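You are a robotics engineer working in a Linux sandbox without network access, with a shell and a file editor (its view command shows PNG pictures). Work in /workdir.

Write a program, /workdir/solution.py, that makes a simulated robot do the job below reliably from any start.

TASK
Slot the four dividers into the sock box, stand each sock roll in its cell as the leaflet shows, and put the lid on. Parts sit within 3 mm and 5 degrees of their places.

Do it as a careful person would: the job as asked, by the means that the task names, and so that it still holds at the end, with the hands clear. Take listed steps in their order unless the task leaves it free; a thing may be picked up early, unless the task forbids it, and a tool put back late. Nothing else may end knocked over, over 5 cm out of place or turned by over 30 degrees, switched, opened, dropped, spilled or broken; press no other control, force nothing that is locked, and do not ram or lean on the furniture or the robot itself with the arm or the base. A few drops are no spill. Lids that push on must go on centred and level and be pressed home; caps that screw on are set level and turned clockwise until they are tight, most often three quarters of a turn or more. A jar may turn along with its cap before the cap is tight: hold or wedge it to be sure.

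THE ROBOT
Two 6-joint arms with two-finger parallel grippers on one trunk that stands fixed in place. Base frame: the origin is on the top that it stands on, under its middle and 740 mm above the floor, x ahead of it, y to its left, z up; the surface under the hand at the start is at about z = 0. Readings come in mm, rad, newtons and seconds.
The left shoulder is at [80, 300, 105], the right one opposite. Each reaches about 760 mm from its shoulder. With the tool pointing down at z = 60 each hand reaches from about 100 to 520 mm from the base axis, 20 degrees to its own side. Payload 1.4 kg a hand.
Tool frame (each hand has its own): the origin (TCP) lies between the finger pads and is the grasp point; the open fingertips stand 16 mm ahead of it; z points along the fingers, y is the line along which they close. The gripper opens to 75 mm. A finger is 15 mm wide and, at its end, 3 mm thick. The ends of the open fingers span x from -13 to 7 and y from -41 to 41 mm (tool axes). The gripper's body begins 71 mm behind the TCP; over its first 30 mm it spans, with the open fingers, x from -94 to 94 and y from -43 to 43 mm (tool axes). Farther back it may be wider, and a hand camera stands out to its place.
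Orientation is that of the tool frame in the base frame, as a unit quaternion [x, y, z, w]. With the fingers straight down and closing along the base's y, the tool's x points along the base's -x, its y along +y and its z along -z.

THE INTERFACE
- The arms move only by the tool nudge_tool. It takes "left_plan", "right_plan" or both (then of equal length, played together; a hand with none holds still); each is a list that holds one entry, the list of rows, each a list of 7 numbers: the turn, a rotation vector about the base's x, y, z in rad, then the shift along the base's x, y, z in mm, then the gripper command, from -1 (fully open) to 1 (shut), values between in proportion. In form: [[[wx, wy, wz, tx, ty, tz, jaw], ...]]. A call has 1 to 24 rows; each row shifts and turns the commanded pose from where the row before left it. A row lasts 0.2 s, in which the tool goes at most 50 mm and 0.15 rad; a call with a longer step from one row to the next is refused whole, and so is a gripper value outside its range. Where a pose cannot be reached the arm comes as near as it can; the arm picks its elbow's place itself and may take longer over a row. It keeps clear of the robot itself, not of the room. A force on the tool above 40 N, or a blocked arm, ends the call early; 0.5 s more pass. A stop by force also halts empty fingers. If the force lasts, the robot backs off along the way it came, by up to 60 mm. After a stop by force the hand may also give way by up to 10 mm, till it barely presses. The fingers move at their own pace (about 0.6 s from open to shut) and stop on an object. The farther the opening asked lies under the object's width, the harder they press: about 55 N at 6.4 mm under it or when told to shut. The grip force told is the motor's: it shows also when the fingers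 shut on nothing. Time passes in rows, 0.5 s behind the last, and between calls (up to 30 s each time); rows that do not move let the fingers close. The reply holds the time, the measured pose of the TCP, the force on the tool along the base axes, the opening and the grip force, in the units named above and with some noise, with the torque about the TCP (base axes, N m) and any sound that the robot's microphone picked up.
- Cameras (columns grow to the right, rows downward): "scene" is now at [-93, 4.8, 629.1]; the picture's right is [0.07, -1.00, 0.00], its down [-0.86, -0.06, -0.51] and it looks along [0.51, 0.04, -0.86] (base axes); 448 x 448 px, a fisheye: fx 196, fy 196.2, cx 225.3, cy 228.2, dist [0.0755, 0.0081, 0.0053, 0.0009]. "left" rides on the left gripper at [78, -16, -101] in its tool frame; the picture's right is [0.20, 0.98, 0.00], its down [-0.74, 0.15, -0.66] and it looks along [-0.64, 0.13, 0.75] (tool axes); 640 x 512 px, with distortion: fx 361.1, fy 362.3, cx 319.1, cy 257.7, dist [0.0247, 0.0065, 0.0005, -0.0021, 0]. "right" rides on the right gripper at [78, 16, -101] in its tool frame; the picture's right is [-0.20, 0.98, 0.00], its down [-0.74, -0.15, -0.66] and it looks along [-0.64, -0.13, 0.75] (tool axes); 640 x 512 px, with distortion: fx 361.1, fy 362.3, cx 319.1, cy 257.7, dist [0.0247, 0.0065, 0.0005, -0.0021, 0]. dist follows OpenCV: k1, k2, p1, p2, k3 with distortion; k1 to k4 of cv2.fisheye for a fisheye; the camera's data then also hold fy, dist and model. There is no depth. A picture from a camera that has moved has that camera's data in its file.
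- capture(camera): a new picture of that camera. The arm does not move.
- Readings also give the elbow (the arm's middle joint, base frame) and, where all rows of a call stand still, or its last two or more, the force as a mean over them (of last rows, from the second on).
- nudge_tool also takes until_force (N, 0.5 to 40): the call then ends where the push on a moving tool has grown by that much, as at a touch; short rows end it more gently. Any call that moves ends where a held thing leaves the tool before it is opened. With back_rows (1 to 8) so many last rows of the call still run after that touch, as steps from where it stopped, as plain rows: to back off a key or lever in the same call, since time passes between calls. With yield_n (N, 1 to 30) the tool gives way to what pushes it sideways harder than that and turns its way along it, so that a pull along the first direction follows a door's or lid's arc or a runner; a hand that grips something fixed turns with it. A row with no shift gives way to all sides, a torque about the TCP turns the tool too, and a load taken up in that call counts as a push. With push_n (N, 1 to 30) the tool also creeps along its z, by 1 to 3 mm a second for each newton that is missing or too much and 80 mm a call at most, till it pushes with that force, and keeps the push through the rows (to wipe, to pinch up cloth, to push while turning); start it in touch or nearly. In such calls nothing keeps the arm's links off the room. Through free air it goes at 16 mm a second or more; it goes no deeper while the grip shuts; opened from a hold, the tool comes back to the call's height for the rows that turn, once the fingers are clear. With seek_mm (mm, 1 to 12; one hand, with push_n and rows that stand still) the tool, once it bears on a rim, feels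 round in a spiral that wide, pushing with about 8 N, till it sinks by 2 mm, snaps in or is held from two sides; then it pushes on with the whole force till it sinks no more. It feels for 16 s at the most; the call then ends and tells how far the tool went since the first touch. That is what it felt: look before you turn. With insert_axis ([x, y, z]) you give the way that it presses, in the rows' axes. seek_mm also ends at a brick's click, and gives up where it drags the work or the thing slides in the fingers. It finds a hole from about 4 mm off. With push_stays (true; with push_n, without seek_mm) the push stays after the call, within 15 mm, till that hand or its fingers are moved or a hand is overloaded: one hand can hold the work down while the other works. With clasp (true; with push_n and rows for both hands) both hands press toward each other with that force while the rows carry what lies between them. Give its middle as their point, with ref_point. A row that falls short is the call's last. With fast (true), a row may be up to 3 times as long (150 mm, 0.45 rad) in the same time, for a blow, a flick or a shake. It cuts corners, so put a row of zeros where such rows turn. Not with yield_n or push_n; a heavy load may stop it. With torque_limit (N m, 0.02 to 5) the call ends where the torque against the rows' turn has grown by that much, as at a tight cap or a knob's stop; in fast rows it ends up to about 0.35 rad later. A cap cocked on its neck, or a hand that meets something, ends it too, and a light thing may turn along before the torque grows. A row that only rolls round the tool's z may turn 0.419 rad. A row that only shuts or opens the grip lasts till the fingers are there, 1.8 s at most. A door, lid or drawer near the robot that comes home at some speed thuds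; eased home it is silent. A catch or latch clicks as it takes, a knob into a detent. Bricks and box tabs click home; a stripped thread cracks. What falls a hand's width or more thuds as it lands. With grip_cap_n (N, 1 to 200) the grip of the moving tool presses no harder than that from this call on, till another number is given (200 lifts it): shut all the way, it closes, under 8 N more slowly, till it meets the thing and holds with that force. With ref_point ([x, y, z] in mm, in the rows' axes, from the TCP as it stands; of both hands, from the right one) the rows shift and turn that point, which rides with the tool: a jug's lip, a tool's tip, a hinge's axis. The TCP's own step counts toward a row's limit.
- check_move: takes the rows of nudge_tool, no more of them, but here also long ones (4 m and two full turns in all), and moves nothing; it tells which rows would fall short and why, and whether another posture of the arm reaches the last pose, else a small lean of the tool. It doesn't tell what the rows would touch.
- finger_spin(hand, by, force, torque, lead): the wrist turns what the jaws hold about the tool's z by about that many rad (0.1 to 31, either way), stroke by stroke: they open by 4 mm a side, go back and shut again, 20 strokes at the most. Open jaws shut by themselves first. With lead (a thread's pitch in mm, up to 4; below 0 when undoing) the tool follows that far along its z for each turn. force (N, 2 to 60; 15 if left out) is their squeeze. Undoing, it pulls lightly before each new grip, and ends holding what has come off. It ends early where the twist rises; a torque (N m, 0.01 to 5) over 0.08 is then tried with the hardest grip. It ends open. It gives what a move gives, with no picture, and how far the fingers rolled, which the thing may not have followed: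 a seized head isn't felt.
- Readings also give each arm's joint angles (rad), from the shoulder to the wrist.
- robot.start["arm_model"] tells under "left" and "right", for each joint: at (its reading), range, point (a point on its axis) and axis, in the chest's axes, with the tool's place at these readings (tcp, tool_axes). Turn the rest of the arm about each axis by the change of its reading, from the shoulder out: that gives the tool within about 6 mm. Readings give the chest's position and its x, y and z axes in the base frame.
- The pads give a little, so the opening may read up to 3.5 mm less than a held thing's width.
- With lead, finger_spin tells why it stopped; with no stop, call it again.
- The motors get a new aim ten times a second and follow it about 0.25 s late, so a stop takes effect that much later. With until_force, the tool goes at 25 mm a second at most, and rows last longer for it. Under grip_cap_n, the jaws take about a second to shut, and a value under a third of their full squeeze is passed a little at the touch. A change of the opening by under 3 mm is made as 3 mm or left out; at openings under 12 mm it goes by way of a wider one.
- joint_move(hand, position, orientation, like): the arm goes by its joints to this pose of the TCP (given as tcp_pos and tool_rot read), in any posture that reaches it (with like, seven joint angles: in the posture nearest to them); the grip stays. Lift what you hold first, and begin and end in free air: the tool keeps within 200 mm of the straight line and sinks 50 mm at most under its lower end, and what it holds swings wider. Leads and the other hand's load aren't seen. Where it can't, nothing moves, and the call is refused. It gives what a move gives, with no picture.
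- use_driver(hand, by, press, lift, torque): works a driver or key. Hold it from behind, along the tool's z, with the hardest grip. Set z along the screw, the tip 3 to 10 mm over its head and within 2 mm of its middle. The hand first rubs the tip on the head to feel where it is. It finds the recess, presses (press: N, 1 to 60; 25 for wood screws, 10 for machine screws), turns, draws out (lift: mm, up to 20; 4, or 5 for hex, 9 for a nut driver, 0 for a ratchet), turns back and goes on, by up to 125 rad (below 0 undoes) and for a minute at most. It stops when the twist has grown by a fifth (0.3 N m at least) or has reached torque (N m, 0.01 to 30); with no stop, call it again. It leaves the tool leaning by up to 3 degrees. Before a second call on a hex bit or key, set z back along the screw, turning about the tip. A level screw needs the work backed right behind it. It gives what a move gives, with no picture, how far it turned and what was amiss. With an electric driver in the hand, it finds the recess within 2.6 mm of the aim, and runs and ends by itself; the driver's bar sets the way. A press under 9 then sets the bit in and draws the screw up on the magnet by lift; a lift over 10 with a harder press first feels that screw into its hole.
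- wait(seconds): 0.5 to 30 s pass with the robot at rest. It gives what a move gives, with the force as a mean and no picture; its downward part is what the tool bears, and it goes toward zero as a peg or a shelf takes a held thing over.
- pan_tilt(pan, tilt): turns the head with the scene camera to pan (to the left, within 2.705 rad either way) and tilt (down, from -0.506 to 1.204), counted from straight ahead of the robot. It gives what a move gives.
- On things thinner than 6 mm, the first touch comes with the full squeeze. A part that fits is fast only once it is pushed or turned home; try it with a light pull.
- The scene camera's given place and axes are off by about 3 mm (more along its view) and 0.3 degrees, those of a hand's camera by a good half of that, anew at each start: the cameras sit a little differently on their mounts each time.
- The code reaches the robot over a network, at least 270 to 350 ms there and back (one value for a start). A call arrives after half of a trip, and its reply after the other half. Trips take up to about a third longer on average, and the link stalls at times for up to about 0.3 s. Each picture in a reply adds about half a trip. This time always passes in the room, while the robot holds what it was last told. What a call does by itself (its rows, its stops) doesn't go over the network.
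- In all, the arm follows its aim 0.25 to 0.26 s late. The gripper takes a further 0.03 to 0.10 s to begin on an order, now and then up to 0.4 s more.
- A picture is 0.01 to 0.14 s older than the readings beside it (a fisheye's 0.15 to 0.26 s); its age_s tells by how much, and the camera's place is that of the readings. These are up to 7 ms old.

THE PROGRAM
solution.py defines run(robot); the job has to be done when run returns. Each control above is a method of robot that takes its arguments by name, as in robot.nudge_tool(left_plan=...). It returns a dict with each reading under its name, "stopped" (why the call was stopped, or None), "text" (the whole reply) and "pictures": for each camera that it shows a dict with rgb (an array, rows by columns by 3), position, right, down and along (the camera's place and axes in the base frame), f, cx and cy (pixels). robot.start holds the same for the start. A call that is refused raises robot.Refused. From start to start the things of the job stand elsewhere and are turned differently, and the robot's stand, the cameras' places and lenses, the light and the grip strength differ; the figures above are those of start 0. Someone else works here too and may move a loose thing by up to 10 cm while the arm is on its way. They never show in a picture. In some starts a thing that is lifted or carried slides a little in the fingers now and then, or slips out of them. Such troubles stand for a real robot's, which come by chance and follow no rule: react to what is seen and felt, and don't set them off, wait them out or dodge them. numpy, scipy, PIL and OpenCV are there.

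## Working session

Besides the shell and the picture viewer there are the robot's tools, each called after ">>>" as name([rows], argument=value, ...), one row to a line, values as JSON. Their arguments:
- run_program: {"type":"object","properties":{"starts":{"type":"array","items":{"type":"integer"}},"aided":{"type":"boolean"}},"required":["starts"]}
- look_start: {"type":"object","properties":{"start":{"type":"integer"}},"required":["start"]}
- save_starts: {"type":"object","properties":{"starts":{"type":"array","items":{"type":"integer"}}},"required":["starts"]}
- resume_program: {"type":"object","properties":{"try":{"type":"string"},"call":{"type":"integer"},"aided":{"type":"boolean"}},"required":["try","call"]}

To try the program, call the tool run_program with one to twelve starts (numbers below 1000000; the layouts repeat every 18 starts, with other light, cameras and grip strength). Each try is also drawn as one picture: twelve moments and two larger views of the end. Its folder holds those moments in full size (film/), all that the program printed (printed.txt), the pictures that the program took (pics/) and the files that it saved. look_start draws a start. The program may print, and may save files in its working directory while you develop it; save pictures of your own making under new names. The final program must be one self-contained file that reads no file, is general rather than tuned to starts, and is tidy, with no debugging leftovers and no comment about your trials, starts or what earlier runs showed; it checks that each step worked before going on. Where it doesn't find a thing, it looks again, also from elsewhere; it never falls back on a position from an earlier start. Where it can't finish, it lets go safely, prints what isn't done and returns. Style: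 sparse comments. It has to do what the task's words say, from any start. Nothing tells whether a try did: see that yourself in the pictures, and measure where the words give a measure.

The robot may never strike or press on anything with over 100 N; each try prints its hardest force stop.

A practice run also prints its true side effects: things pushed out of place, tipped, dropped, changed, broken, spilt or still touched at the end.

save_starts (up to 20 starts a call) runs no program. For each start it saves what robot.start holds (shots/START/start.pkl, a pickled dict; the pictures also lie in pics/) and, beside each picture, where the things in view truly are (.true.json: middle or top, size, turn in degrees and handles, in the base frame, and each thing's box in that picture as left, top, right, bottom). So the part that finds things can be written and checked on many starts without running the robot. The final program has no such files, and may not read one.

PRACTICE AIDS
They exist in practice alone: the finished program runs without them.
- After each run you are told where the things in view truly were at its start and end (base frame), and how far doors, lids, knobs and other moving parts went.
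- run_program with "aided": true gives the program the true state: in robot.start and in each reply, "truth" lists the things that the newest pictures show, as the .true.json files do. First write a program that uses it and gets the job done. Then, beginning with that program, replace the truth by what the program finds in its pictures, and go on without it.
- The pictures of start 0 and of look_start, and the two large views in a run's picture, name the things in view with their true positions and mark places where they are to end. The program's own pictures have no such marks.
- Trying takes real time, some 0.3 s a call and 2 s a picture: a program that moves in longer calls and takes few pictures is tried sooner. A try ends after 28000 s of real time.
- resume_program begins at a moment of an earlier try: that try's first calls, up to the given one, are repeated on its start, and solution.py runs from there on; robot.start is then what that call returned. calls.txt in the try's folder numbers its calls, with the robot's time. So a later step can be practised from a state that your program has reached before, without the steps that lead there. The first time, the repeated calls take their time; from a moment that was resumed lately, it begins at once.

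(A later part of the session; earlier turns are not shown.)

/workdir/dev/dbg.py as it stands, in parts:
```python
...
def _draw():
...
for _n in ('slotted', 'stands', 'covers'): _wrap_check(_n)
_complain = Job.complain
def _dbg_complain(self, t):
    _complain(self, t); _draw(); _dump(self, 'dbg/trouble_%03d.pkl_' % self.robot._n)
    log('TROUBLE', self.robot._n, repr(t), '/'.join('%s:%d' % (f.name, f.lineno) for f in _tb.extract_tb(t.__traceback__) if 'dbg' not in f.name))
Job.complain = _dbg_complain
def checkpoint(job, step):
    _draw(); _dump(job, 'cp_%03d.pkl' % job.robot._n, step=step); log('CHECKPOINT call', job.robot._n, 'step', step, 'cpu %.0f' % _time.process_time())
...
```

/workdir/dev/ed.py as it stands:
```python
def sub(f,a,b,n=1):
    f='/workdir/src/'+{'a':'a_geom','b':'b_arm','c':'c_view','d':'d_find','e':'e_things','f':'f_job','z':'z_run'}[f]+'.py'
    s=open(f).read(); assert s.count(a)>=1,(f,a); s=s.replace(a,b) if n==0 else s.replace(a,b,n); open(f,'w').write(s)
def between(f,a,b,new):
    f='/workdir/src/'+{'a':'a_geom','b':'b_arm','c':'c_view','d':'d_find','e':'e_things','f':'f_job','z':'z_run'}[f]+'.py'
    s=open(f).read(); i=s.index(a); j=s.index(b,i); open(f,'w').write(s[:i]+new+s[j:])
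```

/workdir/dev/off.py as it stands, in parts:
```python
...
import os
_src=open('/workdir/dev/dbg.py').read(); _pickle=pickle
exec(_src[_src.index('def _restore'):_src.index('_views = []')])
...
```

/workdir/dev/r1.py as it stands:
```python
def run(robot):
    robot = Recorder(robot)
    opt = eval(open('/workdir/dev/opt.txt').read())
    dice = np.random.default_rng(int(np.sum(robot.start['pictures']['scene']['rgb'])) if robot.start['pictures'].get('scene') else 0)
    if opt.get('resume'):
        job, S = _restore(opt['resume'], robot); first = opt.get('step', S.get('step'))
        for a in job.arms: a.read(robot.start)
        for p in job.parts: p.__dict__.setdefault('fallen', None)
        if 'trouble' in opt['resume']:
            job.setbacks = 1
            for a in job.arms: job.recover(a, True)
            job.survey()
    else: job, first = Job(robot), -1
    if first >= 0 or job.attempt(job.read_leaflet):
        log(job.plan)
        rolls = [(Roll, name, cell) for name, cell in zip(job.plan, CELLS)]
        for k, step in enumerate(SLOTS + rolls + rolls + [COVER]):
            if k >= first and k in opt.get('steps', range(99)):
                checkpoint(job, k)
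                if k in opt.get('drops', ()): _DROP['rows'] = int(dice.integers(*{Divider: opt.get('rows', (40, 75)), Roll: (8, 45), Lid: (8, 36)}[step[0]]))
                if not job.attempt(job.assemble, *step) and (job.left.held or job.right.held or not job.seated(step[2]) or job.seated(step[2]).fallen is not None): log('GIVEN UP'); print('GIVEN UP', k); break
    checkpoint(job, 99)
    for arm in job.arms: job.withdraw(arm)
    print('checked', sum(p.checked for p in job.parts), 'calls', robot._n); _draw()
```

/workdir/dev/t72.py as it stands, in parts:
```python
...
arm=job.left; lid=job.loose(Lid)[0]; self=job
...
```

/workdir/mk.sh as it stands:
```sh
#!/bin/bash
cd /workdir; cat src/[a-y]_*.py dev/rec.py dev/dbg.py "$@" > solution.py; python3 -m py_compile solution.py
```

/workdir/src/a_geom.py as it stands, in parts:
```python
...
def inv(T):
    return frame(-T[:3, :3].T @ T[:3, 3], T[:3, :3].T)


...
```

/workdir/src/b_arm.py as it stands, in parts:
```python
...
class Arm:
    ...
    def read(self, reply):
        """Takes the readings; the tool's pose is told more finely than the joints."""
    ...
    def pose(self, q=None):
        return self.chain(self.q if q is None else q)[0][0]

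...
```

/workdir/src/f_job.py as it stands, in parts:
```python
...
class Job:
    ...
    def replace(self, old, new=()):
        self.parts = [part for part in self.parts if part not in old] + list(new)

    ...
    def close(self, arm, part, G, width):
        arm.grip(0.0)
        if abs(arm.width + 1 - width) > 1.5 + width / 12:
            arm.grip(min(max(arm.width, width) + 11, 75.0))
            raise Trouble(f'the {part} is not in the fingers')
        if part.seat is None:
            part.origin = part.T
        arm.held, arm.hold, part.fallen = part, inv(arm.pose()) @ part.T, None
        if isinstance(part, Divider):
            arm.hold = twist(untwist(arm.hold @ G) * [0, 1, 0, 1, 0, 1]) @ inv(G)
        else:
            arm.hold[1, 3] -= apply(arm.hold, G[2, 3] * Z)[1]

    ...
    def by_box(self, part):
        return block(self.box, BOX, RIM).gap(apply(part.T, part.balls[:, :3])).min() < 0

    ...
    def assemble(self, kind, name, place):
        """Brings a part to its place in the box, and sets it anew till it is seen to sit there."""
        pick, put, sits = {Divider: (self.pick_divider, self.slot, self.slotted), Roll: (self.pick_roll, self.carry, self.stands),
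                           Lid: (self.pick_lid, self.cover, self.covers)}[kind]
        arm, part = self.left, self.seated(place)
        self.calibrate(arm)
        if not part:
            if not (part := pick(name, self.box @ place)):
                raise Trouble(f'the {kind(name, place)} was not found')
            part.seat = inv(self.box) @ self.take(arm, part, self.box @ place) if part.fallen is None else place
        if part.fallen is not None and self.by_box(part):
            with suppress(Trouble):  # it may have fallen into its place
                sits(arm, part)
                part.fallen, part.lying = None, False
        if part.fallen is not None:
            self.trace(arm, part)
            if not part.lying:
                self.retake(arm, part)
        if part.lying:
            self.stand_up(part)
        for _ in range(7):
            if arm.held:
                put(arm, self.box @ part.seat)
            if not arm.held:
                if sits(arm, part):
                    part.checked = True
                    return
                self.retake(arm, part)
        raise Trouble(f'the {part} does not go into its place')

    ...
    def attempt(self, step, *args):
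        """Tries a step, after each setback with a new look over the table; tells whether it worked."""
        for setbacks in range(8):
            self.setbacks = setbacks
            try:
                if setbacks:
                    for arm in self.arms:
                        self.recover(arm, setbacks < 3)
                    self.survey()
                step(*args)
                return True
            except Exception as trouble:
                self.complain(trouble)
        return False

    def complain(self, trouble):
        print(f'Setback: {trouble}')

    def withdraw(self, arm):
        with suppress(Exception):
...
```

```bash
cd /workdir && cat src/a_geom.py src/c_view.py
```

```text
"""Assembles the sock organiser: dividers, sock rolls, lid. Lengths are in mm, angles in rad."""
from contextlib import suppress

import cv2
import numpy as np
from scipy.ndimage import map_coordinates, maximum_filter, uniform_filter1d
from scipy.optimize import linear_sum_assignment
from scipy.signal import fftconvolve
from scipy.spatial.transform import Rotation as Rot

DEG = np.pi / 180
X, Y, Z = np.eye(3)
DOWN = np.diag([-1.0, 1.0, -1.0])

# The product's measures. The box's x runs from its label to its back, a divider's x along it.
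BOX, WALL, RIM, FLOOR = np.array([116.0, 137.0]), 7.0, 80.0, 6.0
PITCH = np.array([74.0, 88.0])
LENGTH, THICK, TALL, CHAMFER = {'long': 258.0, 'short': 216.0}, {'long': 4.0, 'short': 3.5}, 48.0, 3.0
ROLL_R, ROLL_H, SPIRAL = 24.0, 64.0, 8.4
LID_BAR, LID_TOP, LID_PLUG, KNOB_R, KNOB_TOP = 19.0, 11.0, 5.0, 14.0, 35.0
SHEET, SHEET_LEAN, PANEL = np.array([420.0, 297.0]), 28.5 * DEG, np.array([0, -151.3, 64.5])


class Trouble(Exception):
    """A step did not work out."""


# ---------------------------------------------------------------- geometry

def unit(v):
    v = np.asarray(v, float)
    return v / (np.linalg.norm(v, axis=-1, keepdims=True) + 1e-12)


def rot(v):
    return Rot.from_rotvec(v).as_matrix()


def rotvec(R):
    return Rot.from_matrix(R).as_rotvec()


def frame(p=(0, 0, 0), R=None):
    T = np.eye(4)
    T[:3, 3] = p
    if R is not None:
        T[:3, :3] = R
    return T


def upright(p, yaw=0.0):
    return frame(p, rot(Z * yaw))


def yaw_of(T):
    return np.arctan2(T[1, 0], T[0, 0])


def wrap(a, period=2 * np.pi):
    return (a + period / 2) % period - period / 2


def inv(T):
    return frame(-T[:3, :3].T @ T[:3, 3], T[:3, :3].T)


def apply(T, P):
    return np.asarray(P, float) @ T[:3, :3].T + T[:3, 3]


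def shifted(T, d):
    return frame(T[:3, 3] + d, T[:3, :3])


def twist(d):
    return frame(d[3:], rot(d[:3]))


def untwist(T):
    return np.r_[rotvec(T[:3, :3]), T[:3, 3]]


def adjoint(T):
    """Carries a twist from the frame T into the frame in which T is given."""
    A = np.kron(np.eye(2), T[:3, :3])
    A[3:, :3] = np.cross(T[:3, 3], T[:3, :3].T).T
    return A


def spread(turn, shift):
    """Covariance of a twist, from deviations in degrees and mm."""
    return np.diag(np.r_[np.ones(3) * turn * DEG, np.ones(3) * shift] ** 2)


def tool_at(p, yaw, lean=0.0):
    """Fingers down with the camera looking along yaw; lean tips them that way."""
    return frame(p, rot(Z * yaw) @ rot(-Y * lean) @ DOWN)


def grid(*axes):
    return np.stack(np.meshgrid(*axes, indexing='ij'), -1).reshape(-1, len(axes)).astype(float)


def ring(radius, z, n=16):
    a = np.arange(n) * 2 * np.pi / n
    return np.c_[radius * np.cos(a), radius * np.sin(a), np.full(n, z)]


class Kinematics:
    JOINTS = [0, 1, 3, 4, 5, 6]

    def __init__(self, model, chest):
        self.home = np.array(model['at'])[self.JOINTS]
        self.low, self.high = np.array(model['range'])[self.JOINTS].T
        self.point = np.array(model['point'])[self.JOINTS] + chest
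        self.axis = unit(np.array(model['axis'])[self.JOINTS])
        self.tool = frame(model['tcp'] + chest, Rot.from_matrix(np.array(model['tool_axes']).T).as_matrix())
        self.base = self.point[0] * [1, 1, 0]
        self.cross = np.array([np.cross(a, np.eye(3)).T for a in self.axis])

    def chain(self, q):
        """Tool frames, joint points and joint axes for rows of joint angles."""
        d = np.atleast_2d(q) - self.home
        T = np.tile(np.eye(4), (len(d), 1, 1))
        points, axes = [], []
        for j, K in enumerate(self.cross):
            points.append(T[:, :3, :3] @ self.point[j] + T[:, :3, 3])
            axes.append(T[:, :3, :3] @ self.axis[j])
            step = np.tile(np.eye(4), (len(d), 1, 1))
            step[:, :3, :3] += np.sin(d[:, j, None, None]) * K + (1 - np.cos(d[:, j, None, None])) * (K @ K)
            step[:, :3, 3] = self.point[j] - step[:, :3, :3] @ self.point[j]
            T = T @ step
        return T @ self.tool, np.stack(points, 1), np.stack(axes, 1)

    def pose(self, q):
        return self.chain(q)[0][0]

    def jacobian(self, q):
        """Twist of the tool in its own frame for each joint."""
        T, P, A = (a[0] for a in self.chain(q))
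        return np.c_[A @ T[:3, :3], np.cross(A, T[:3, 3] - P) @ T[:3, :3]].T

    def solve(self, goals):
        """Joint angles for each tool frame; NaN where there are none."""
        goals = np.asarray(goals).reshape(-1, 4, 4)
        wrist = goals[:, :3, :3] @ apply(inv(self.tool), self.point[5]) + goals[:, :3, 3] - self.base
        ahead = self.tool[:3, 3] - self.base
        q = np.tile(self.home, (len(goals), 1))
        q[:, 0] += self.axis[0, 2] * (np.arctan2(wrist[:, 1], wrist[:, 0]) - np.arctan2(ahead[1], ahead[0]))
        T, _, A = self.chain(q)
        q[:, 5] += np.arctan2((np.cross(T[:, :3, 1], goals[:, :3, 1]) * A[:, 5]).sum(1), (T[:, :3, 1] * goals[:, :3, 1]).sum(1))
        for _ in range(25):
            T, P, A = self.chain(q)
            e = np.c_[rotvec(goals[:, :3, :3] @ T[:, :3, :3].transpose(0, 2, 1)), (goals - T)[:, :3, 3] / 200]
            if np.abs(e).max() < 2e-5:
                break
            J = np.concatenate([A, np.cross(A, T[:, None, :3, 3] - P) / 200], 2)
            dq = np.linalg.solve(J @ J.transpose(0, 2, 1) + 1e-3 * np.eye(6), J @ e[..., None])[..., 0]
            q += dq * np.minimum(1, 0.4 / (np.abs(dq).max(1, keepdims=True) + 1e-9))
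        q[:, 5] = wrap(q[:, 5])
        q[np.abs(e).max(1) > 1e-3] = np.nan
        return q

    def margin(self, q):
        """Least angle to a joint's end or to the stretched elbow."""
        m = np.minimum(q - self.low - [0, 0, 0.3, 0, 0, 0], self.high - q).min(-1)
        return np.where(np.isnan(m), -9.0, m)


# ---------------------------------------------------------------- pictures

class View:
    """A picture with its lens; T is the camera's frame."""

    def __init__(self, picture, table=100.0):
        self.rgb = cv2.GaussianBlur(np.asarray(picture['rgb'], np.float32), (0, 0), 0.6) + 4
        self.size = np.array(self.rgb.shape[1::-1])
        self.f, self.c = np.array([picture['f'], picture.get('fy', picture['f'])]), np.array([picture['cx'], picture['cy']])
        self.k = np.r_[picture.get('dist', []), np.zeros(5)]
        self.fisheye = picture.get('model') == 'fisheye'
        self.T = frame(picture['position'], Rot.from_matrix(np.array([picture[a] for a in ('right', 'down', 'along')]).T).as_matrix())
        self.free = np.ones(self.rgb.shape[:2], np.uint8)
        self.balance(table)

    def balance(self, table):
        """Measures colours against the table's: tone holds the logs of brightness, red to green and blue to green."""
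        r, g, b = np.moveaxis(self.rgb / np.float32(table), -1, 0)
        self.light = (r + g + 0.5 * b) / 2.5
        self.channels = np.stack([r - b, self.light, 4 * r - 5.8 * g + 1.8 * b], -1)
        self.tone = np.log(np.stack([np.cbrt(r * g * b), r / g, b / g], -1))
        warm = self.tone[..., 1] - self.tone[..., 2]
        self.wood = np.clip((warm - 0.25) / 0.25, 0, 1) * (self.tone[..., 1] < 0.75 * warm) * (self.tone[..., 1] > 0.1)

    def pixels(self, P):
        """Pixels of points in the camera's frame."""
        x, y, z = np.moveaxis(P, -1, 0)
        k = self.k
        if self.fisheye:
            r = np.hypot(x, y) + 1e-9
            t = np.minimum(np.arctan2(r, z), 1.5)
            s = t * np.polyval([*k[3::-1], 1], t * t) / r
            return np.stack([x * s, y * s], -1) * self.f + self.c
        z = np.maximum(z, 0.3 * np.hypot(x, y) + 1e-6)
        x, y = x / z, y / z
        r2 = x * x + y * y
        s = np.polyval([k[4], k[1], k[0], 1], np.minimum(r2, 2))
        return np.stack([x * s + 2 * k[2] * x * y + k[3] * (r2 + 2 * x * x), y * s + 2 * k[3] * x * y + k[2] * (r2 + 2 * y * y)], -1) * self.f + self.c

    def project(self, P):
        return self.pixels(apply(inv(self.T), P))

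    def at(self, image, uv):
        flat = uv.reshape(-1, uv.shape[-2], 2).astype(np.float32)
        return cv2.remap(image, flat, None, cv2.INTER_LINEAR).reshape(uv.shape[:-1] + image.shape[2:])

    def sample(self, image, P):
        """An image's values at points of the room, and whether these are in sight."""
        uv = self.project(P)
        return self.at(image, uv), self.at(self.free, uv) > 0

    def hide(self, P, pad=3):
        """Marks the outline of points in the camera's frame as covered."""
        if not self.fisheye:
            a, b = P[P[:, 2] > 5, None], P[P[:, 2] <= 5]
            P = np.r_[a[:, 0], (a + (b - a) * (a[..., 2:] - 5) / (a[..., 2:] - b[:, 2:])).reshape(-1, 3)]
            if not len(P):
                return
            area, P = cv2.intersectConvexConvex(cv2.convexHull(np.float32(P[:, :2] / P[:, 2:])), np.float32([[-1, -1], [1, -1], [1, 1], [-1, 1]]))
            if area <= 0:
                return
            P = np.c_[P[:, 0], np.ones(len(P))]
        hull = cv2.convexHull(self.pixels(P).round().astype(np.int32))
        cv2.fillConvexPoly(self.free, hull, 0)
        cv2.polylines(self.free, [hull], True, 0, 2 * pad + 1)

    def cover(self, solids, pad=1):
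        for solid in solids:
            self.hide(apply(inv(self.T), solid.hull()), pad)


WARM, LIGHT, RED, ANY = range(4)  # oak is the warmest thing in sight, walnut the reddest


def edge(a, b, side, channel, step=5.0, weight=1.0):
    """Rows of point, tangent, the side on which the channel is higher, that channel and a weight."""
    a, b = np.asarray(a, float), np.asarray(b, float)
    n = max(1, round(np.linalg.norm(b - a) / step))
    return np.c_[a + np.outer((np.arange(n) + 0.5) / n, b - a), np.tile([*unit(b - a), *side, channel, weight], (n, 1))]


def sides(half):
    """Outward normal, tangent, distance and half length of a rectangle's sides."""
    return [(s * u, t, a, b) for u, t, (a, b) in ((X, Y, half), (Y, X, half[::-1])) for s in (1, -1)]


def profiles(view, E, T, reach):
    """Contrast across each edge point in sight, and how its pixel moves across the edge with a twist of T."""
    P = apply(T, E[:, :3])
    uv = view.pixels(P)
    keep = (P[:, 2] > 20) & (uv > 3).all(1) & (uv < view.size - 4).all(1)
    E, P, uv = E[keep], P[keep], uv[keep]
    if not len(E):
        return E, uv, np.zeros((0, 2 * reach + 1)), np.zeros(0, bool), np.zeros((0, 6))
    t = unit(view.pixels(P + E[:, 3:6] @ T[:3, :3].T) - uv)
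    n = t @ [[0, 1], [-1, 0]]
    n *= np.where(((view.pixels(P + E[:, 6:9] @ T[:3, :3].T) - uv) * n).sum(1) < 0, -1, 1)[:, None]
    across = uv[:, None] + np.arange(-reach - 1, reach + 2)[:, None] * n[:, None]
    value = sum(view.at(view.channels, across + s * t[:, None]) for s in (-2, 0, 2)) / 3
    g = (value[:, 2:] - value[:, :-2]) / (uniform_filter1d(value[..., 1], 9, axis=1)[:, 1:-1, None] + 0.1)
    g = np.choose(E[:, 9:10].astype(int), [*np.moveaxis(g, 2, 0), np.linalg.norm(g[..., :2], axis=2)])
    free = view.at(view.free, across[:, 1:-1]) > 0
    J = np.stack([((view.pixels(apply(T @ twist(d), E[:, :3])) - uv) * n).sum(1) / d.sum() for d in np.diag([1e-4] * 3 + [0.02] * 3)], 1)
    return E, uv, g * free, free.all(1), J


class Fit:
    """Fits a model's edges, from the frame T with the covariance C; model(eye) lists the edges seen from eye."""

    def __init__(self, view, model, T, C, search=50):
        self.T, self.C, self.hits, self.share, self.score, self.strain, self.good = T, C, 0, 0.0, 0, 0.0, False
        start, prior, d = inv(view.T) @ T, np.linalg.inv(C), np.zeros(6)

        def look(reach):
            T = start @ twist(d)
            return profiles(view, model(inv(T)[:3, 3]), T, reach)

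        if search:
            E, _, g, _, J = look(search)
            if len(E) < 8:
                return
            rng, S, strength = np.random.default_rng(0), 1.5 * C, np.tanh(np.maximum(g, 0) / 0.1).astype(np.float32)
            for blur in np.geomspace(max(search / 8, 1.5), 1, 8):
                soft = cv2.GaussianBlur(strength, (0, 1), blur) * np.sqrt(blur) * E[:, 10:11]
                D = rng.multivariate_normal(d, S, 1200, method='cholesky')
                k = np.clip((D @ J.T).round().astype(int) + search, 0, 2 * search)
                best = D[np.argsort(0.5 * ((D @ prior) * D).sum(1) - soft[np.arange(len(E)), k].sum(1))[:60]]
                d, S = best[:20].mean(0), 1.3 * np.cov(best.T) + 1e-4 * C
        for reach in (2, 2, 2) if view.fisheye else (6, 4, 3, 3, 2):
            E, uv, g, free, J = look(reach + 1)
            if free.sum() < 8:
                return
            k = 1 + np.argmax(g[:, 1:-1] * np.exp(-0.25 * np.linspace(-1, 1, 2 * reach + 1) ** 2), 1)
            a, b, c = (g[np.arange(len(g)), k + i] for i in (-1, 0, 1))
            good = free & (b > 0.025) & (b >= np.maximum(a, c))
            off = k - reach - 1 + np.clip(0.5 * (a - c) / np.minimum(a - 2 * b + c, -1e-6), -0.5, 0.5)
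            step = np.zeros(6)
            for _ in range(6):
                w = good * E[:, 10] * np.minimum(b / 0.1, 1) ** 2 / (1 + ((off - J @ step) / (0.3 * reach)) ** 2) ** 2 / 0.8 ** 2
                H = J.T @ (J * w[:, None])
                step = np.linalg.solve(H + prior, J.T @ (w * off) - prior @ d)
            d = untwist(twist(d) @ twist(step))
        self.edges, self.uv, self.free, self.hit = E, uv, free, good & (np.abs(off - J @ step) < 1)
        self.T, self.C, self.d, self.H = T @ twist(d), np.linalg.inv(H + prior), d, H
        self.pull, self.strain = (H + prior) @ d, d @ prior @ d
        self.hits, self.share, self.score = self.hit.sum(), self.hit.sum() / free.sum(), 2 * self.hit.sum() - free.sum()


def fit_twice(views, model, T, C, search=50):
    """A fit in each of two views, each begun from the other."""
    second = Fit(views[1], model, Fit(views[0], model, T, C, search).T, C / 4, 20)
    return Fit(views[0], model, second.T, C / 9, 10), second


def fit_along(view, model, T, C):
    """The best of several fits that begin at T and beside it, along its x."""
    return max((Fit(view, model, T @ frame(X * d), C, 40) for d in (0, -14, 14, -28, 28)), key=lambda fit: fit.score)
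```

```bash
cd /workdir && cat src/d_find.py; sed -n 286,298p src/f_job.py
```

```text
# ---------------------------------------------------------------- finding things

# Tones of the socks, as View.tone measures them.
SOCKS = {'black': (-0.8, 0.02, 0.02), 'grey': (-0.02, 0.01, 0.0), 'white': (0.45, 0.03, -0.04),
         'blue': (-0.31, -0.28, 0.43), 'green': (-0.41, -0.4, -0.34), 'teal': (-0.27, -0.62, 0.01),
         'red': (-0.41, 0.79, -0.04), 'yellow': (0.0, 0.17, -0.87), 'pink': (0.22, 0.38, 0.11)}
MAP_X, MAP_Y = np.arange(-240, 960, 4.0), np.arange(-640, 1000, 4.0)
MAP = grid(MAP_X, MAP_Y).reshape(len(MAP_X), len(MAP_Y), 2)


def level(P, z):
    return np.concatenate([P[..., :2], np.full(P.shape[:-1] + (1,), z)], -1)


def outline(half, z, step=12.0):
    return np.concatenate([edge(u * a - t * b + z * Z, u * a + t * b + z * Z, u, 0, step)[:, :3] for u, t, a, b in sides(half)])


def match(view, image, inside, outside, yaws=(0.0,), hidden=0.5):
    """For each yaw, a map of the table: the image's mean at a shape's inside points less that at its outside points."""
    points = np.r_[inside, outside]
    weights = np.r_[np.full(len(inside), 1 / len(inside)), np.full(len(outside), -1 / len(outside))]
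    half = int(np.linalg.norm(points[:, :2], axis=1).max() / 4) + 1
    score = np.zeros((len(yaws), *MAP.shape[:2]), np.float32)
    for z in np.unique(points[:, 2]):
        value, free = view.sample(image, level(MAP, z))
        plane, on = np.float32((value - hidden) * free), points[:, 2] == z
        for k, yaw in enumerate(yaws):
            kernel = np.zeros((2 * half + 1,) * 2, np.float32)
            np.add.at(kernel, tuple(((points[on] @ rot(Z * yaw).T)[:, :2] / 4).round().astype(int).T + half), weights[on])
            score[k] += cv2.filter2D(plane, -1, kernel, borderType=cv2.BORDER_CONSTANT)
    return score


def best_match(score, yaws):
    k, i, j = np.unravel_index(score.argmax(), score.shape)
    return upright([*MAP[i, j], 0], yaws[k]), score.max()


def flat(turn, shift, rise=0.5):
    """Covariance for a thing that stands on the table."""
    return np.diag(np.array([0.1 * DEG, 0.1 * DEG, turn * DEG, shift, shift, rise]) ** 2)


def levelled(T, z=0.0):
    return upright([T[0, 3], T[1, 3], z], yaw_of(T))


def box_outline(eye):
    return np.concatenate([edge(u * a - t * (b - 5) + Z * z, u * a + t * (b - 5) + Z * z, -u, WARM, 8)
                           for u, t, a, b in sides(BOX) for z in [RIM if eye @ u < a else 0]])


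def find_box(view):
    yaws = np.arange(-90, 90, 4) * DEG
    T, score = best_match(match(view, view.wood, np.r_[outline(BOX - 7, 0), outline(BOX - 7, RIM), outline(BOX / 2, RIM)],
                                np.r_[outline(BOX + 45, 0), outline(BOX + 25, RIM)], yaws), yaws)
    fit = Fit(view, box_outline, T, flat(3, 8), 8)
    if score > 0.4 and fit.share > 0.5:
        T = levelled(fit.T)
        return T if T[:3, 0] @ T[:3, 3] > 0 else T @ upright([0, 0, 0], np.pi)


def frame_edges(eye, bar, z):
    """Both borders of the lit top of a wooden frame as big as the box."""
    return np.concatenate([edge(u * (a - d) - t * (b - d - 3) + Z * z, u * (a - d) + t * (b - d - 3) + Z * z, u * s, channel)
                           for u, t, a, b in sides(BOX) for d, s, channel in ((0, -1, WARM if eye @ u < a else LIGHT), (bar, 1, LIGHT))])


def box_edges(eye):
    return frame_edges(eye, WALL, RIM)


def lid_edges(eye):
    """The lid's frame has its origin under the plug. Of the knob, its foot shows and the far side of its top."""
    def arc(radius, z, angles, channel, weight):
        P = ring(radius, z, 36)[angles] @ rot(Z * np.arctan2(eye[1], eye[0])).T
        return [edge(a, b, -level(a, 0), channel, weight=weight) for a, b in zip(P, P[1:])]

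    return np.concatenate([frame_edges(eye, LID_BAR, LID_TOP), *arc(9, LID_TOP - 1, range(-7, 8), WARM, 1),
                           *arc(KNOB_R - 0.8, KNOB_TOP - 0.8, range(13, 24), ANY, 0.5)])


def find_lid(view):
    yaws = np.arange(-90, 90, 3) * DEG
    T, score = best_match(match(view, view.wood, outline(BOX - LID_BAR / 2, LID_TOP),
                                np.r_[outline(BOX - 35, LID_TOP), outline(BOX + 14, LID_TOP)], yaws), yaws)
    fit = Fit(view, lid_edges, T, flat(2, 5), 4)
    if score > 0.35 and fit.share > 0.4:
        return levelled(fit.T)


def sheet_edges(eye):
    """The leaflet's frame has its origin at the middle of its lower edge, z up the sheet and y to its left."""
    w, h = SHEET[0] / 2, SHEET[1]
    return np.r_[edge(-Y * w, Y * w, Z, LIGHT), edge(Z * h - Y * w, Z * h + Y * w, -Z, LIGHT),
                 edge(Y * w, Y * w + Z * h, -Y, LIGHT), edge(-Y * w, Z * h - Y * w, Y, LIGHT)]


def find_sheet(view, box):
    lean = frame(R=rot(Y * SHEET_LEAN))
    inside = apply(lean, np.r_[grid([0], np.arange(-200, 201, 20), [9]), grid([0], [-203, 203], [40, 80, 120])])
    outside = np.r_[grid([-12], np.arange(-200, 201, 20), [0]), apply(lean, grid([0], [-222, 222], [9, 40, 80, 120]))]
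    yaws = yaw_of(box) + np.arange(-40, 41, 2) * DEG
    score = match(view, np.clip((view.light - 1.1) / 0.4, 0, 1) * (view.wood < 0.5), inside, outside, yaws)
    T, score = best_match(score * (apply(inv(box), level(MAP, 0))[..., 0] > BOX[0]), yaws)
    C = adjoint(inv(lean)) @ flat(1.5, 5) @ adjoint(inv(lean)).T + np.diag([0, 2 * DEG, 0, 0, 0, 0]) ** 2
    fit = Fit(view, sheet_edges, T @ lean, C, 6)
    if score > 0.4:
        return fit.T


def spirals(view, T, reach):
    """Centres, scores and tones of the socks' spirals in the plane of T, the best first."""
    x, y = np.mgrid[-19:20, -19:20]
    r, angle = np.hypot(x, y), np.arctan2(y, x)
    window = np.clip((18 - r) / 3, 0, 1) * np.clip(r / 3, 0, 1)
    window /= window.sum()
    wave = np.exp(1j * (r * 2 * np.pi / SPIRAL - angle))
    sectors = window * np.maximum(np.cos(angle - np.arange(8)[:, None, None] * np.pi / 4), 0) ** 2 * 4
    axis = np.arange(-reach - 19, reach + 20)
    tone, free = view.sample(view.tone, apply(T, grid(axis, axis, [0])).reshape(len(axis), len(axis), 3))
    detail = np.clip(tone[..., 0] - cv2.GaussianBlur(tone[..., 0], (0, 0), 2.5), -0.15, 0.15) * free
    power, seen = (fftconvolve(a, window, 'valid') for a in (detail ** 2, free * 1.0))
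    answer = fftconvolve(detail, (window * wave)[::-1, ::-1], 'valid')
    score = np.abs(answer) / np.sqrt(power + 0.015 ** 2) * (seen > 0.8)
    found = []
    for i, j in np.argwhere((score == maximum_filter(score, 35)) & (score > 0.3)):
        if min(i, j) > 0 and max(i, j) < 2 * reach:
            patch = np.s_[i:i + 39, j:j + 39]
            fine = [0.5 * (a - c) / (a - 2 * b + c) for a, b, c in (score[i - 1:i + 2, j], score[i, j - 1:j + 2])]
            match = (sectors * detail[patch] * (wave * np.conj(answer[i, j])).real).sum((1, 2)) / abs(answer[i, j])
            even = np.sort(match / np.sqrt((sectors * detail[patch] ** 2).sum((1, 2)) + 0.015 ** 2))[:4].mean()
            if even > 0.2:
                p, colour = apply(T, np.r_[np.array([i, j]) - reach + fine, 0]), np.median(tone[patch][(r < 17) & free[patch]], 0)
                ray, depth = p - view.T[:3, 3], 0.7 + 1.3 * colour[0]  # the lighter the sock, the deeper its groove shows
                found.append((p - level(ray, 0) * depth / ray[2], even, colour))
    return sorted(found, key=lambda f: -f[1])


def tone_gap(tone, name):
    """How far a tone lies from a sock's, in standard deviations."""
    want = np.array(SOCKS[name])
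    return np.linalg.norm((tone - want) / np.r_[0.2, np.full(2, 0.04 + 0.1 * np.linalg.norm(want[1:]))], axis=-1)


def table_top(view, limit, known):
    """A map of the table within a limiting map: the hull of the places known to be on it, and of the grey patches that they touch."""
    tone, free = view.sample(view.tone, level(MAP, 0))
    grey = np.uint8((np.abs(tone) < [0.3, 0.05, 0.05]).all(-1) & free & limit)
    label = cv2.connectedComponents(cv2.erode(grey, np.ones((7, 7))))[1]
    hull = cv2.convexHull(cv2.findNonZero(np.uint8(np.isin(label, label[known & (label > 0)]) | known)))
    return cv2.erode(cv2.fillConvexPoly(np.zeros_like(grey), hull, 1), np.ones((5, 5))) > 0


def roll_hints(view):
    """A map of how likely the scene picture makes a roll. Grey shows by its shaded foot, white by its top."""
    shade, maps = view.tone[..., 0], []
    plain = (np.abs(view.tone[..., 1:]) < 0.09).all(-1)
    bare = plain & (np.abs(shade + 0.12) < 0.33)
    for name, tone in SOCKS.items():
        if name == 'grey':
            around = cv2.medianBlur(np.uint8(np.clip(128 + 100 * shade, 0, 255)), 31) / 100 - 1.28
            like = np.clip(cv2.GaussianBlur(np.abs(shade - around), (0, 0), 1.5) / 0.15, 0, 1) * plain * (np.abs(shade + 0.2) < 0.45)
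        else:
            lit = view.tone + np.clip(tone[0] - shade, 0, 0.1 if name == 'white' else 0.7)[..., None] * X
            like = np.clip(3.5 - tone_gap(lit, name), 0, 1) * ~bare
        heights = {'grey': (-8, 12), 'white': (52, 64)}.get(name, (4, 32, 60))
        inside, outside = np.concatenate([ring(r, z, 8) for r in (8, 17) for z in heights]), np.r_[ring(42, heights[0]), ring(42, heights[-1])]
        maps.append(match(view, np.float32(np.maximum(like, 0.15 * ~bare)), inside, outside, hidden=0.2)[0])
    return np.max(maps, 0)


def rack_hints(view):
    """A map of how much wood stands about each place."""
    return match(view, view.wood, np.concatenate([ring(r, TALL / 2, r // 3) for r in (30, 60, 90, 120)]), ring(220, 0, 40), hidden=0)[0]


def divider_edges(kind, held=False, above=-1.0):
    """The divider's frame has its origin at the middle of its lower edge."""
    x, y, c, channel = LENGTH[kind] / 2, THICK[kind] / 2, CHAMFER, ANY if held else WARM if kind == 'long' else RED
    corners = np.array([[x - c, 0, TALL], [c - x, 0, TALL], [-x, 0, TALL - c], [-x, 0, c], [c - x, 0, 0], [x - c, 0, 0], [x, 0, c], [x, 0, TALL - c]])
    ahead = np.roll(corners, -1, 0)
    normals = unit(np.cross(Y, ahead - corners))

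    def model(eye):
        E, seen = [], ((eye - corners) * normals).sum(1) > 0
        for k, (a, b, n) in enumerate(zip(corners, ahead, normals)):
            if held or n[2] > -0.5:
                for t in (Y, -Y):
                    if seen[k] != (eye @ t > y):
                        E.append(edge(a + t * y, b + t * y, -n - t, channel, 3))
                    elif seen[k] and n[2] > 0.9:
                        E.append(edge(a + t * y, b + t * y, -t, LIGHT, 3))
            if seen[k] != seen[k - 1]:
                E.append(edge(a - Y / 2, a + Y / 2, -n - normals[k - 1], channel, weight=4))
            elif seen[k] and abs(a[0]) == x:
                E.append(edge(a - Y / 2, a + Y / 2, Z, LIGHT, weight=3))
        E = np.concatenate(E)
        return E[E[:, 2] > above - 0.5]
    return model


def face_edges(kind):
    """The outline of a divider seen from the side, and with more weight its notches."""
    whole, notches = divider_edges(kind, True), np.outer([-1, 1], X * PITCH[int(kind == 'long')] / 2) + Z * (27 if kind == 'long' else 3)

    def model(eye):
        E, face = whole(eye), Y * np.sign(eye[1]) * THICK[kind] / 2
        return np.concatenate([E[E[:, 9] == ANY]] + [edge(p + X * s, p + X * s + Z * 18, X * s, ANY, 3, 1.5) for p in notches + face for s in (2.2, -2.2)])
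    return model


def rolled(T, angle):
    """A divider's frame, turned about its long middle line."""
    return T @ frame(Z * TALL / 2, rot(X * angle)) @ frame(-Z * TALL / 2)


def slopes(view, known):
    """A picture's edges as vectors at twice their normal's angle, without those of the known blocks."""
    g, new = (cv2.Sobel(view.tone, -1, 1, 0) + 1j * cv2.Sobel(view.tone, -1, 0, 1)) ** 2 @ [1, 2, 2], view.free.copy()
    for solid in known:
        lines = [np.linspace(u * a - t * b, u * a + t * b, 9) + Z * s * solid.half[2] for u, t, a, b in sides(solid.half[:2]) for s in (1, -1)]
        cv2.polylines(new, np.int32(view.project(apply(solid.T, lines))), False, 0, 5)
    g *= new / (np.abs(g) + 0.06)
    return np.float32(np.dstack([g.real, g.imag]))


def likely_poses(views, kind, near, known, rng):
    """Frames of a divider, up or down: random rows of middle, yaw, pitch and roll climb toward edges about wood."""
    def axes(p):
        return Rot.from_euler('ZYX', p[:, 3:]).as_matrix()

    def rate(p, blur):
        P = p[:, None, :3] + points @ axes(p)[:, :, ::2].transpose(0, 2, 1)
        score = np.minimum(P[..., 2].min(1) + 3, 0) / 20 - np.linalg.norm(p[:, :2] - near[:2, 3], axis=1) / 1000
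        for view, field in zip(views, fields):
            uv = view.project(P)
            t, free = (uv[:, [16, 17, 19, 21]] - uv[:, [0, 1, 18, 20]]) @ [1, 1j], view.at(view.free, uv)
            broad = np.minimum(np.abs((t[:, 2:] * t[:, :1].conj()).imag / t[:, :1]).mean(1) / 12, 1)
            g = view.at(cv2.GaussianBlur(field, (0, 0), blur), uv[:, :22]) @ [1, -1j] * (t / t.conj())[:, [0, 1] * 9 + [2, 2, 3, 3]]
            seen = np.clip(-blur * g.real, 0, 1) + (1 - free[:, :22]) / 4
            score += broad * (np.sqrt(seen[:, 0:18:2].mean(1) * seen[:, 1:18:2].mean(1)) + seen[:, 18:].mean(1) / 2)
            score -= ((1 - view.at(view.wood, uv)) * free)[:, 22:].mean(1)
        return score

    points = np.r_[grid(np.linspace(-0.95, 0.95, 9), [-1, 1]), grid([-1, 1], [-0.5, 0.5]), grid(np.linspace(-0.9, 0.9, 4), [-0.6, 0.6])]
    points, fields, n = points * [LENGTH[kind] / 2, TALL / 2], [slopes(view, known) for view in views], 24000
    batches = [np.c_[rng.normal(near[:2, 3], far, (n, 2)), rng.uniform(0, 90, n), rng.laplace([yaw_of(near), 0], [0.5, 0.12], (n, 2)),
                     rng.uniform(0, np.pi, n)] for far in range(30, 131, 20)]
    p = np.concatenate(batches)[np.argsort(-np.concatenate([rate(batch, 6) for batch in batches]))[:800]]
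    for k, blur in enumerate(np.geomspace(6, 1.3, 12)):
        shape = len(p), n // len(p)
        d = rng.normal(0, [3, 1, 1, 0.01, 0.01, 0.07], (*shape, 6)) * blur * rng.uniform(0.15, 1.2, (*shape, 1))
        d[:, 0] = 0
        d[..., :3] = d[..., :3] @ axes(p).transpose(0, 2, 1)
        score = rate((p[:, None] + d).reshape(-1, 6), blur).reshape(shape)
        p = (p + d[np.arange(len(p)), score.argmax(1)])[np.argsort(-score.max(1))]
        along, _, up = axes(p).transpose(2, 0, 1)
        alike = (np.linalg.norm(p[:, None, :3] - p[:, :3], axis=2) < 10) & (np.abs(along @ along.T) > 0.997) & (np.abs(up @ up.T) > 0.95)
        p = p[~np.tril(alike, -1).any(1)][:max(int(800 * 0.75 ** k), 60)]
    return [frame(middle, R) @ frame(-Z * TALL / 2) for middle, R in zip(p[:16, :3], axes(p))]


def find_fallen(views, kind, near, known, rng):
    """Frames in which two views show a divider with its notches, however it lies about the frame near; the best first."""
    A, found = adjoint(frame(Z * TALL / 2)), []
    for T in likely_poses(views, kind, near, known, rng):
        for angle in (0, np.pi):
            a, b = fit_twice(views, face_edges(kind), rolled(T, angle), A @ spread([5, 2, 2], 4) @ A.T, 20)
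            if min(a.hits, b.hits) and a.hits + b.hits > 180 and a.share + b.share > 1.36 and b.T[2, 2] > -0.55:
                if (notches := sum(fit.hit[fit.edges[:, 10] == 1.5].sum() for fit in (a, b))) > 20:
                    found.append((a.score + b.score + 6 * notches, b.T))
    return [T for _, T in sorted(found, key=lambda f: -f[0])]


def find_dividers(views, T, clear):
    """Kinds and frames of the dividers that stand about the frame T, roughly along its x, where clear(points) holds."""
    along, across, slopes = np.arange(-260, 261, 2.0), np.arange(-220, 221.0), np.arange(-0.5, 0.5, 0.008)
    ridges, tones = [], []
    for z in TALL + np.array([0, 4, 8]):
        P = apply(T, grid(along, across, [z])).reshape(len(along), len(across), 3)
        total = count = tone = 0
        for view in views:
            value, free = view.sample(view.channels, P)
            value = cv2.GaussianBlur(value, (0, 0), 0.7, sigmaY=1.5)
            beside = np.maximum(np.roll(value, 4, 1), np.roll(value, -4, 1))
            ridge = (value - beside)[..., [WARM, RED]].max(-1) / (value[..., LIGHT] + 0.2)
            free = cv2.erode(np.uint8(free), np.ones((3, 9)))
            total += free * (np.clip(ridge / 0.12, 0, 1) * (value[..., WARM] > 0.2 * value[..., LIGHT]) * clear(P) - 0.35)
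            count, tone = count + free, tone + value * free[..., None]
        ridges.append(np.float32(total / np.maximum(count, 1)))
        tones.append(tone)
    found = []
    while len(found) < 6:
        best = (0,)
        for k, ridge in enumerate(ridges):
            for slope in slopes:
                straight = cv2.warpAffine(ridge, np.array([[1, 2 * slope, along[0] * slope], [0, 1, 0]]), ridge.shape[::-1], flags=17)
                sums = np.cumsum(straight, 0)
                sums = sums[110:] - sums[:-110]
                i, j = np.unravel_index(sums.argmax(), sums.shape)
                best = max(best, (sums[i, j], k, slope, i, j))
        if best[0] < 20:
            break
        _, k, slope, i, j = best
        line = np.arange(len(along)), np.clip(j + along * slope, 0, len(across) - 1).round().astype(int)
        tone = (tones[k][line] * np.maximum(ridges[k][line], 0)[:, None])[i:i + 110].sum(0)
        kind = 'short' if tone[RED] > tone[WARM] else 'long'
        n = round(LENGTH[kind] / 2 / np.hypot(1, slope))
        sums = np.convolve(ridges[k][line], np.ones(n), 'same')
        x = np.average(along, weights=np.exp(sums - sums.max()))
        found.append((kind, T @ upright([x, across[j] + x * slope, 4 * k], np.arctan(slope))))
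        for ridge in ridges:
            ridge[(np.abs(across - across[j] - along[:, None] * slope) < 16) & (np.abs(along - x) < n + 30)[:, None]] = -0.35
    return found


def read_panel(view, sheet):
    """The leaflet's view from above: names of the rolls by cell, back row first and from the left."""
    fit = Fit(view, sheet_edges, sheet, spread(2, 8), 40)
    discs = PANEL + grid([0], [0], [24.5, 0, -24.5])[:, None] + grid([0], [29.3, 0, -29.3], [0])
    tone, free = view.sample(view.tone, apply(fit.T, discs.reshape(9, 1, 3) + ring(5.5, 0)[:, ::-1]))
    tone = np.median(tone, 1) - [np.median(tone[..., 0]) + 0.15, 0.05, -0.08]
    cost = np.array([tone_gap(tone / 0.65, name) for name in SOCKS]).T
    cells, names = linear_sum_assignment(cost ** 2)
    if fit.share > 0.5 and free.all() and cost[cells, names].max() < 5:
        return [list(SOCKS)[k] for k in names]
        arm.rise()

    def lift(self, arm, height=95.0):
        """Goes up. A divider is turned askew as soon as it can be, or it would jam between the walls."""
        if isinstance(arm.held, Divider) and not arm.held.lying and (T := arm.pose() @ arm.hold)[2, 3] < 76:
            if block(self.box, BOX, RIM).gap(T[:3, 3]) < 0:
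                for z in np.arange(T[2, 3] + 5, 64, 5):
                    arm.glide(levelled(T, z) @ inv(arm.hold), 4, 0)
                arm.glide(levelled(T, 70) @ self.askew(arm, T) @ inv(arm.hold), 10, 0)
            arm.glide(shifted(arm.pose(), Z * 15), 10, 0)
        arm.rise(height)

    def askew(self, arm, T):
```

```bash
cd /workdir && cat > /tmp/e.py <<'EOF'
import sys; sys.path.insert(0,'/workdir/dev')
from ed import *
sub('f', "        if part.fallen is not None and self.by_box(part):\n            with suppress", "        if kind is Divider and part.fallen is not None and self.by_box(part):\n            with suppress")
sub('f', "arm.held, arm.hold, part.fallen = part, inv(arm.pose()) @ part.T, None", "arm.held, arm.hold, part.fallen, part.checked = part, inv(arm.pose()) @ part.T, None, False")
sub('f', "                self.complain(trouble)\n", "                print(f'Setback: {trouble}')\n")
sub('f', "    def complain(self, trouble):\n        print(f'Setback: {trouble}')\n\n", "")
s=open('/workdir/dev/dbg.py').read()
s=s.replace("_complain = Job.complain\n","_print = print\ndef print(*a, **k):\n    _print(*a, **k)\n    if a and isinstance(a[0], str) and a[0].startswith('Setback'): _dbg_complain(_sys._getframe(1).f_locals['self'], _sys.exc_info()[1])\n")
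s=s.replace("    _complain(self, t); _draw();","    _draw();").replace("Job.complain = _dbg_complain\n","")
open('/workdir/dev/dbg.py','w').write(s)
EOF
python3 /tmp/e.py; echo "dict(drops=[1,3,6,22], rows=(30,70))" > dev/opt.txt; ./mk.sh dev/r1.py; cat dev/fakeall.sh; diff -r old/src_052 src
```

```text
#!/bin/bash
export OMP_NUM_THREADS=1 OPENBLAS_NUM_THREADS=1; cd /workdir
printf '%s\n' "$@" | xargs -P2 -I{} sh -c 'python3 dev/fake.py {} > /tmp/f{}.txt 2>&1'
for k in "$@"; do echo "$k: $(grep -c 'release.*in box' /tmp/f$k.txt) in box, $(grep -c 'on table' /tmp/f$k.txt) on table; $(grep -v FAKE /tmp/f$k.txt | grep . | tail -2 | tr '\n' ' ' | cut -c1-160)"; grep TROUBLE /tmp/fake$k/log.txt | head -4 | cut -c1-200; done
diff -r old/src_052/d_find.py src/d_find.py
273c273
<             if min(a.hits, b.hits) and a.hits + b.hits > 180 and a.share + b.share > 1.36 and b.T[2, 2] > -0.8:
---
>             if min(a.hits, b.hits) and a.hits + b.hits > 180 and a.share + b.share > 1.36 and b.T[2, 2] > -0.55:
diff -r old/src_052/f_job.py src/f_job.py
275c275
<         arm.held, arm.hold, part.fallen = part, inv(arm.pose()) @ part.T, None
---
>         arm.held, arm.hold, part.fallen, part.checked = part, inv(arm.pose()) @ part.T, None, False
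666a667,670
>         if kind is Divider and part.fallen is not None and self.by_box(part):
>             with suppress(Trouble):  # it may have fallen into its place
>                 sits(arm, part)
>                 part.fallen, part.lying = None, False
709c713
<                 self.complain(trouble)
---
>                 print(f'Setback: {trouble}')
711,713d714
< 
<     def complain(self, trouble):
<         print(f'Setback: {trouble}')
```

```bash
cd /workdir && cp dev/opt.txt /tmp/opt.keep && echo "{}" > dev/opt.txt && timeout 550 dev/fakeall.sh 7; cp /tmp/opt.keep dev/opt.txt; cat dev/opt.txt
```

```text
7: 14 in box, 1 on table; checked 14 calls 514 done 7 time 894 cpu 44 
dict(drops=[1,3,6,22], rows=(30,70))
```

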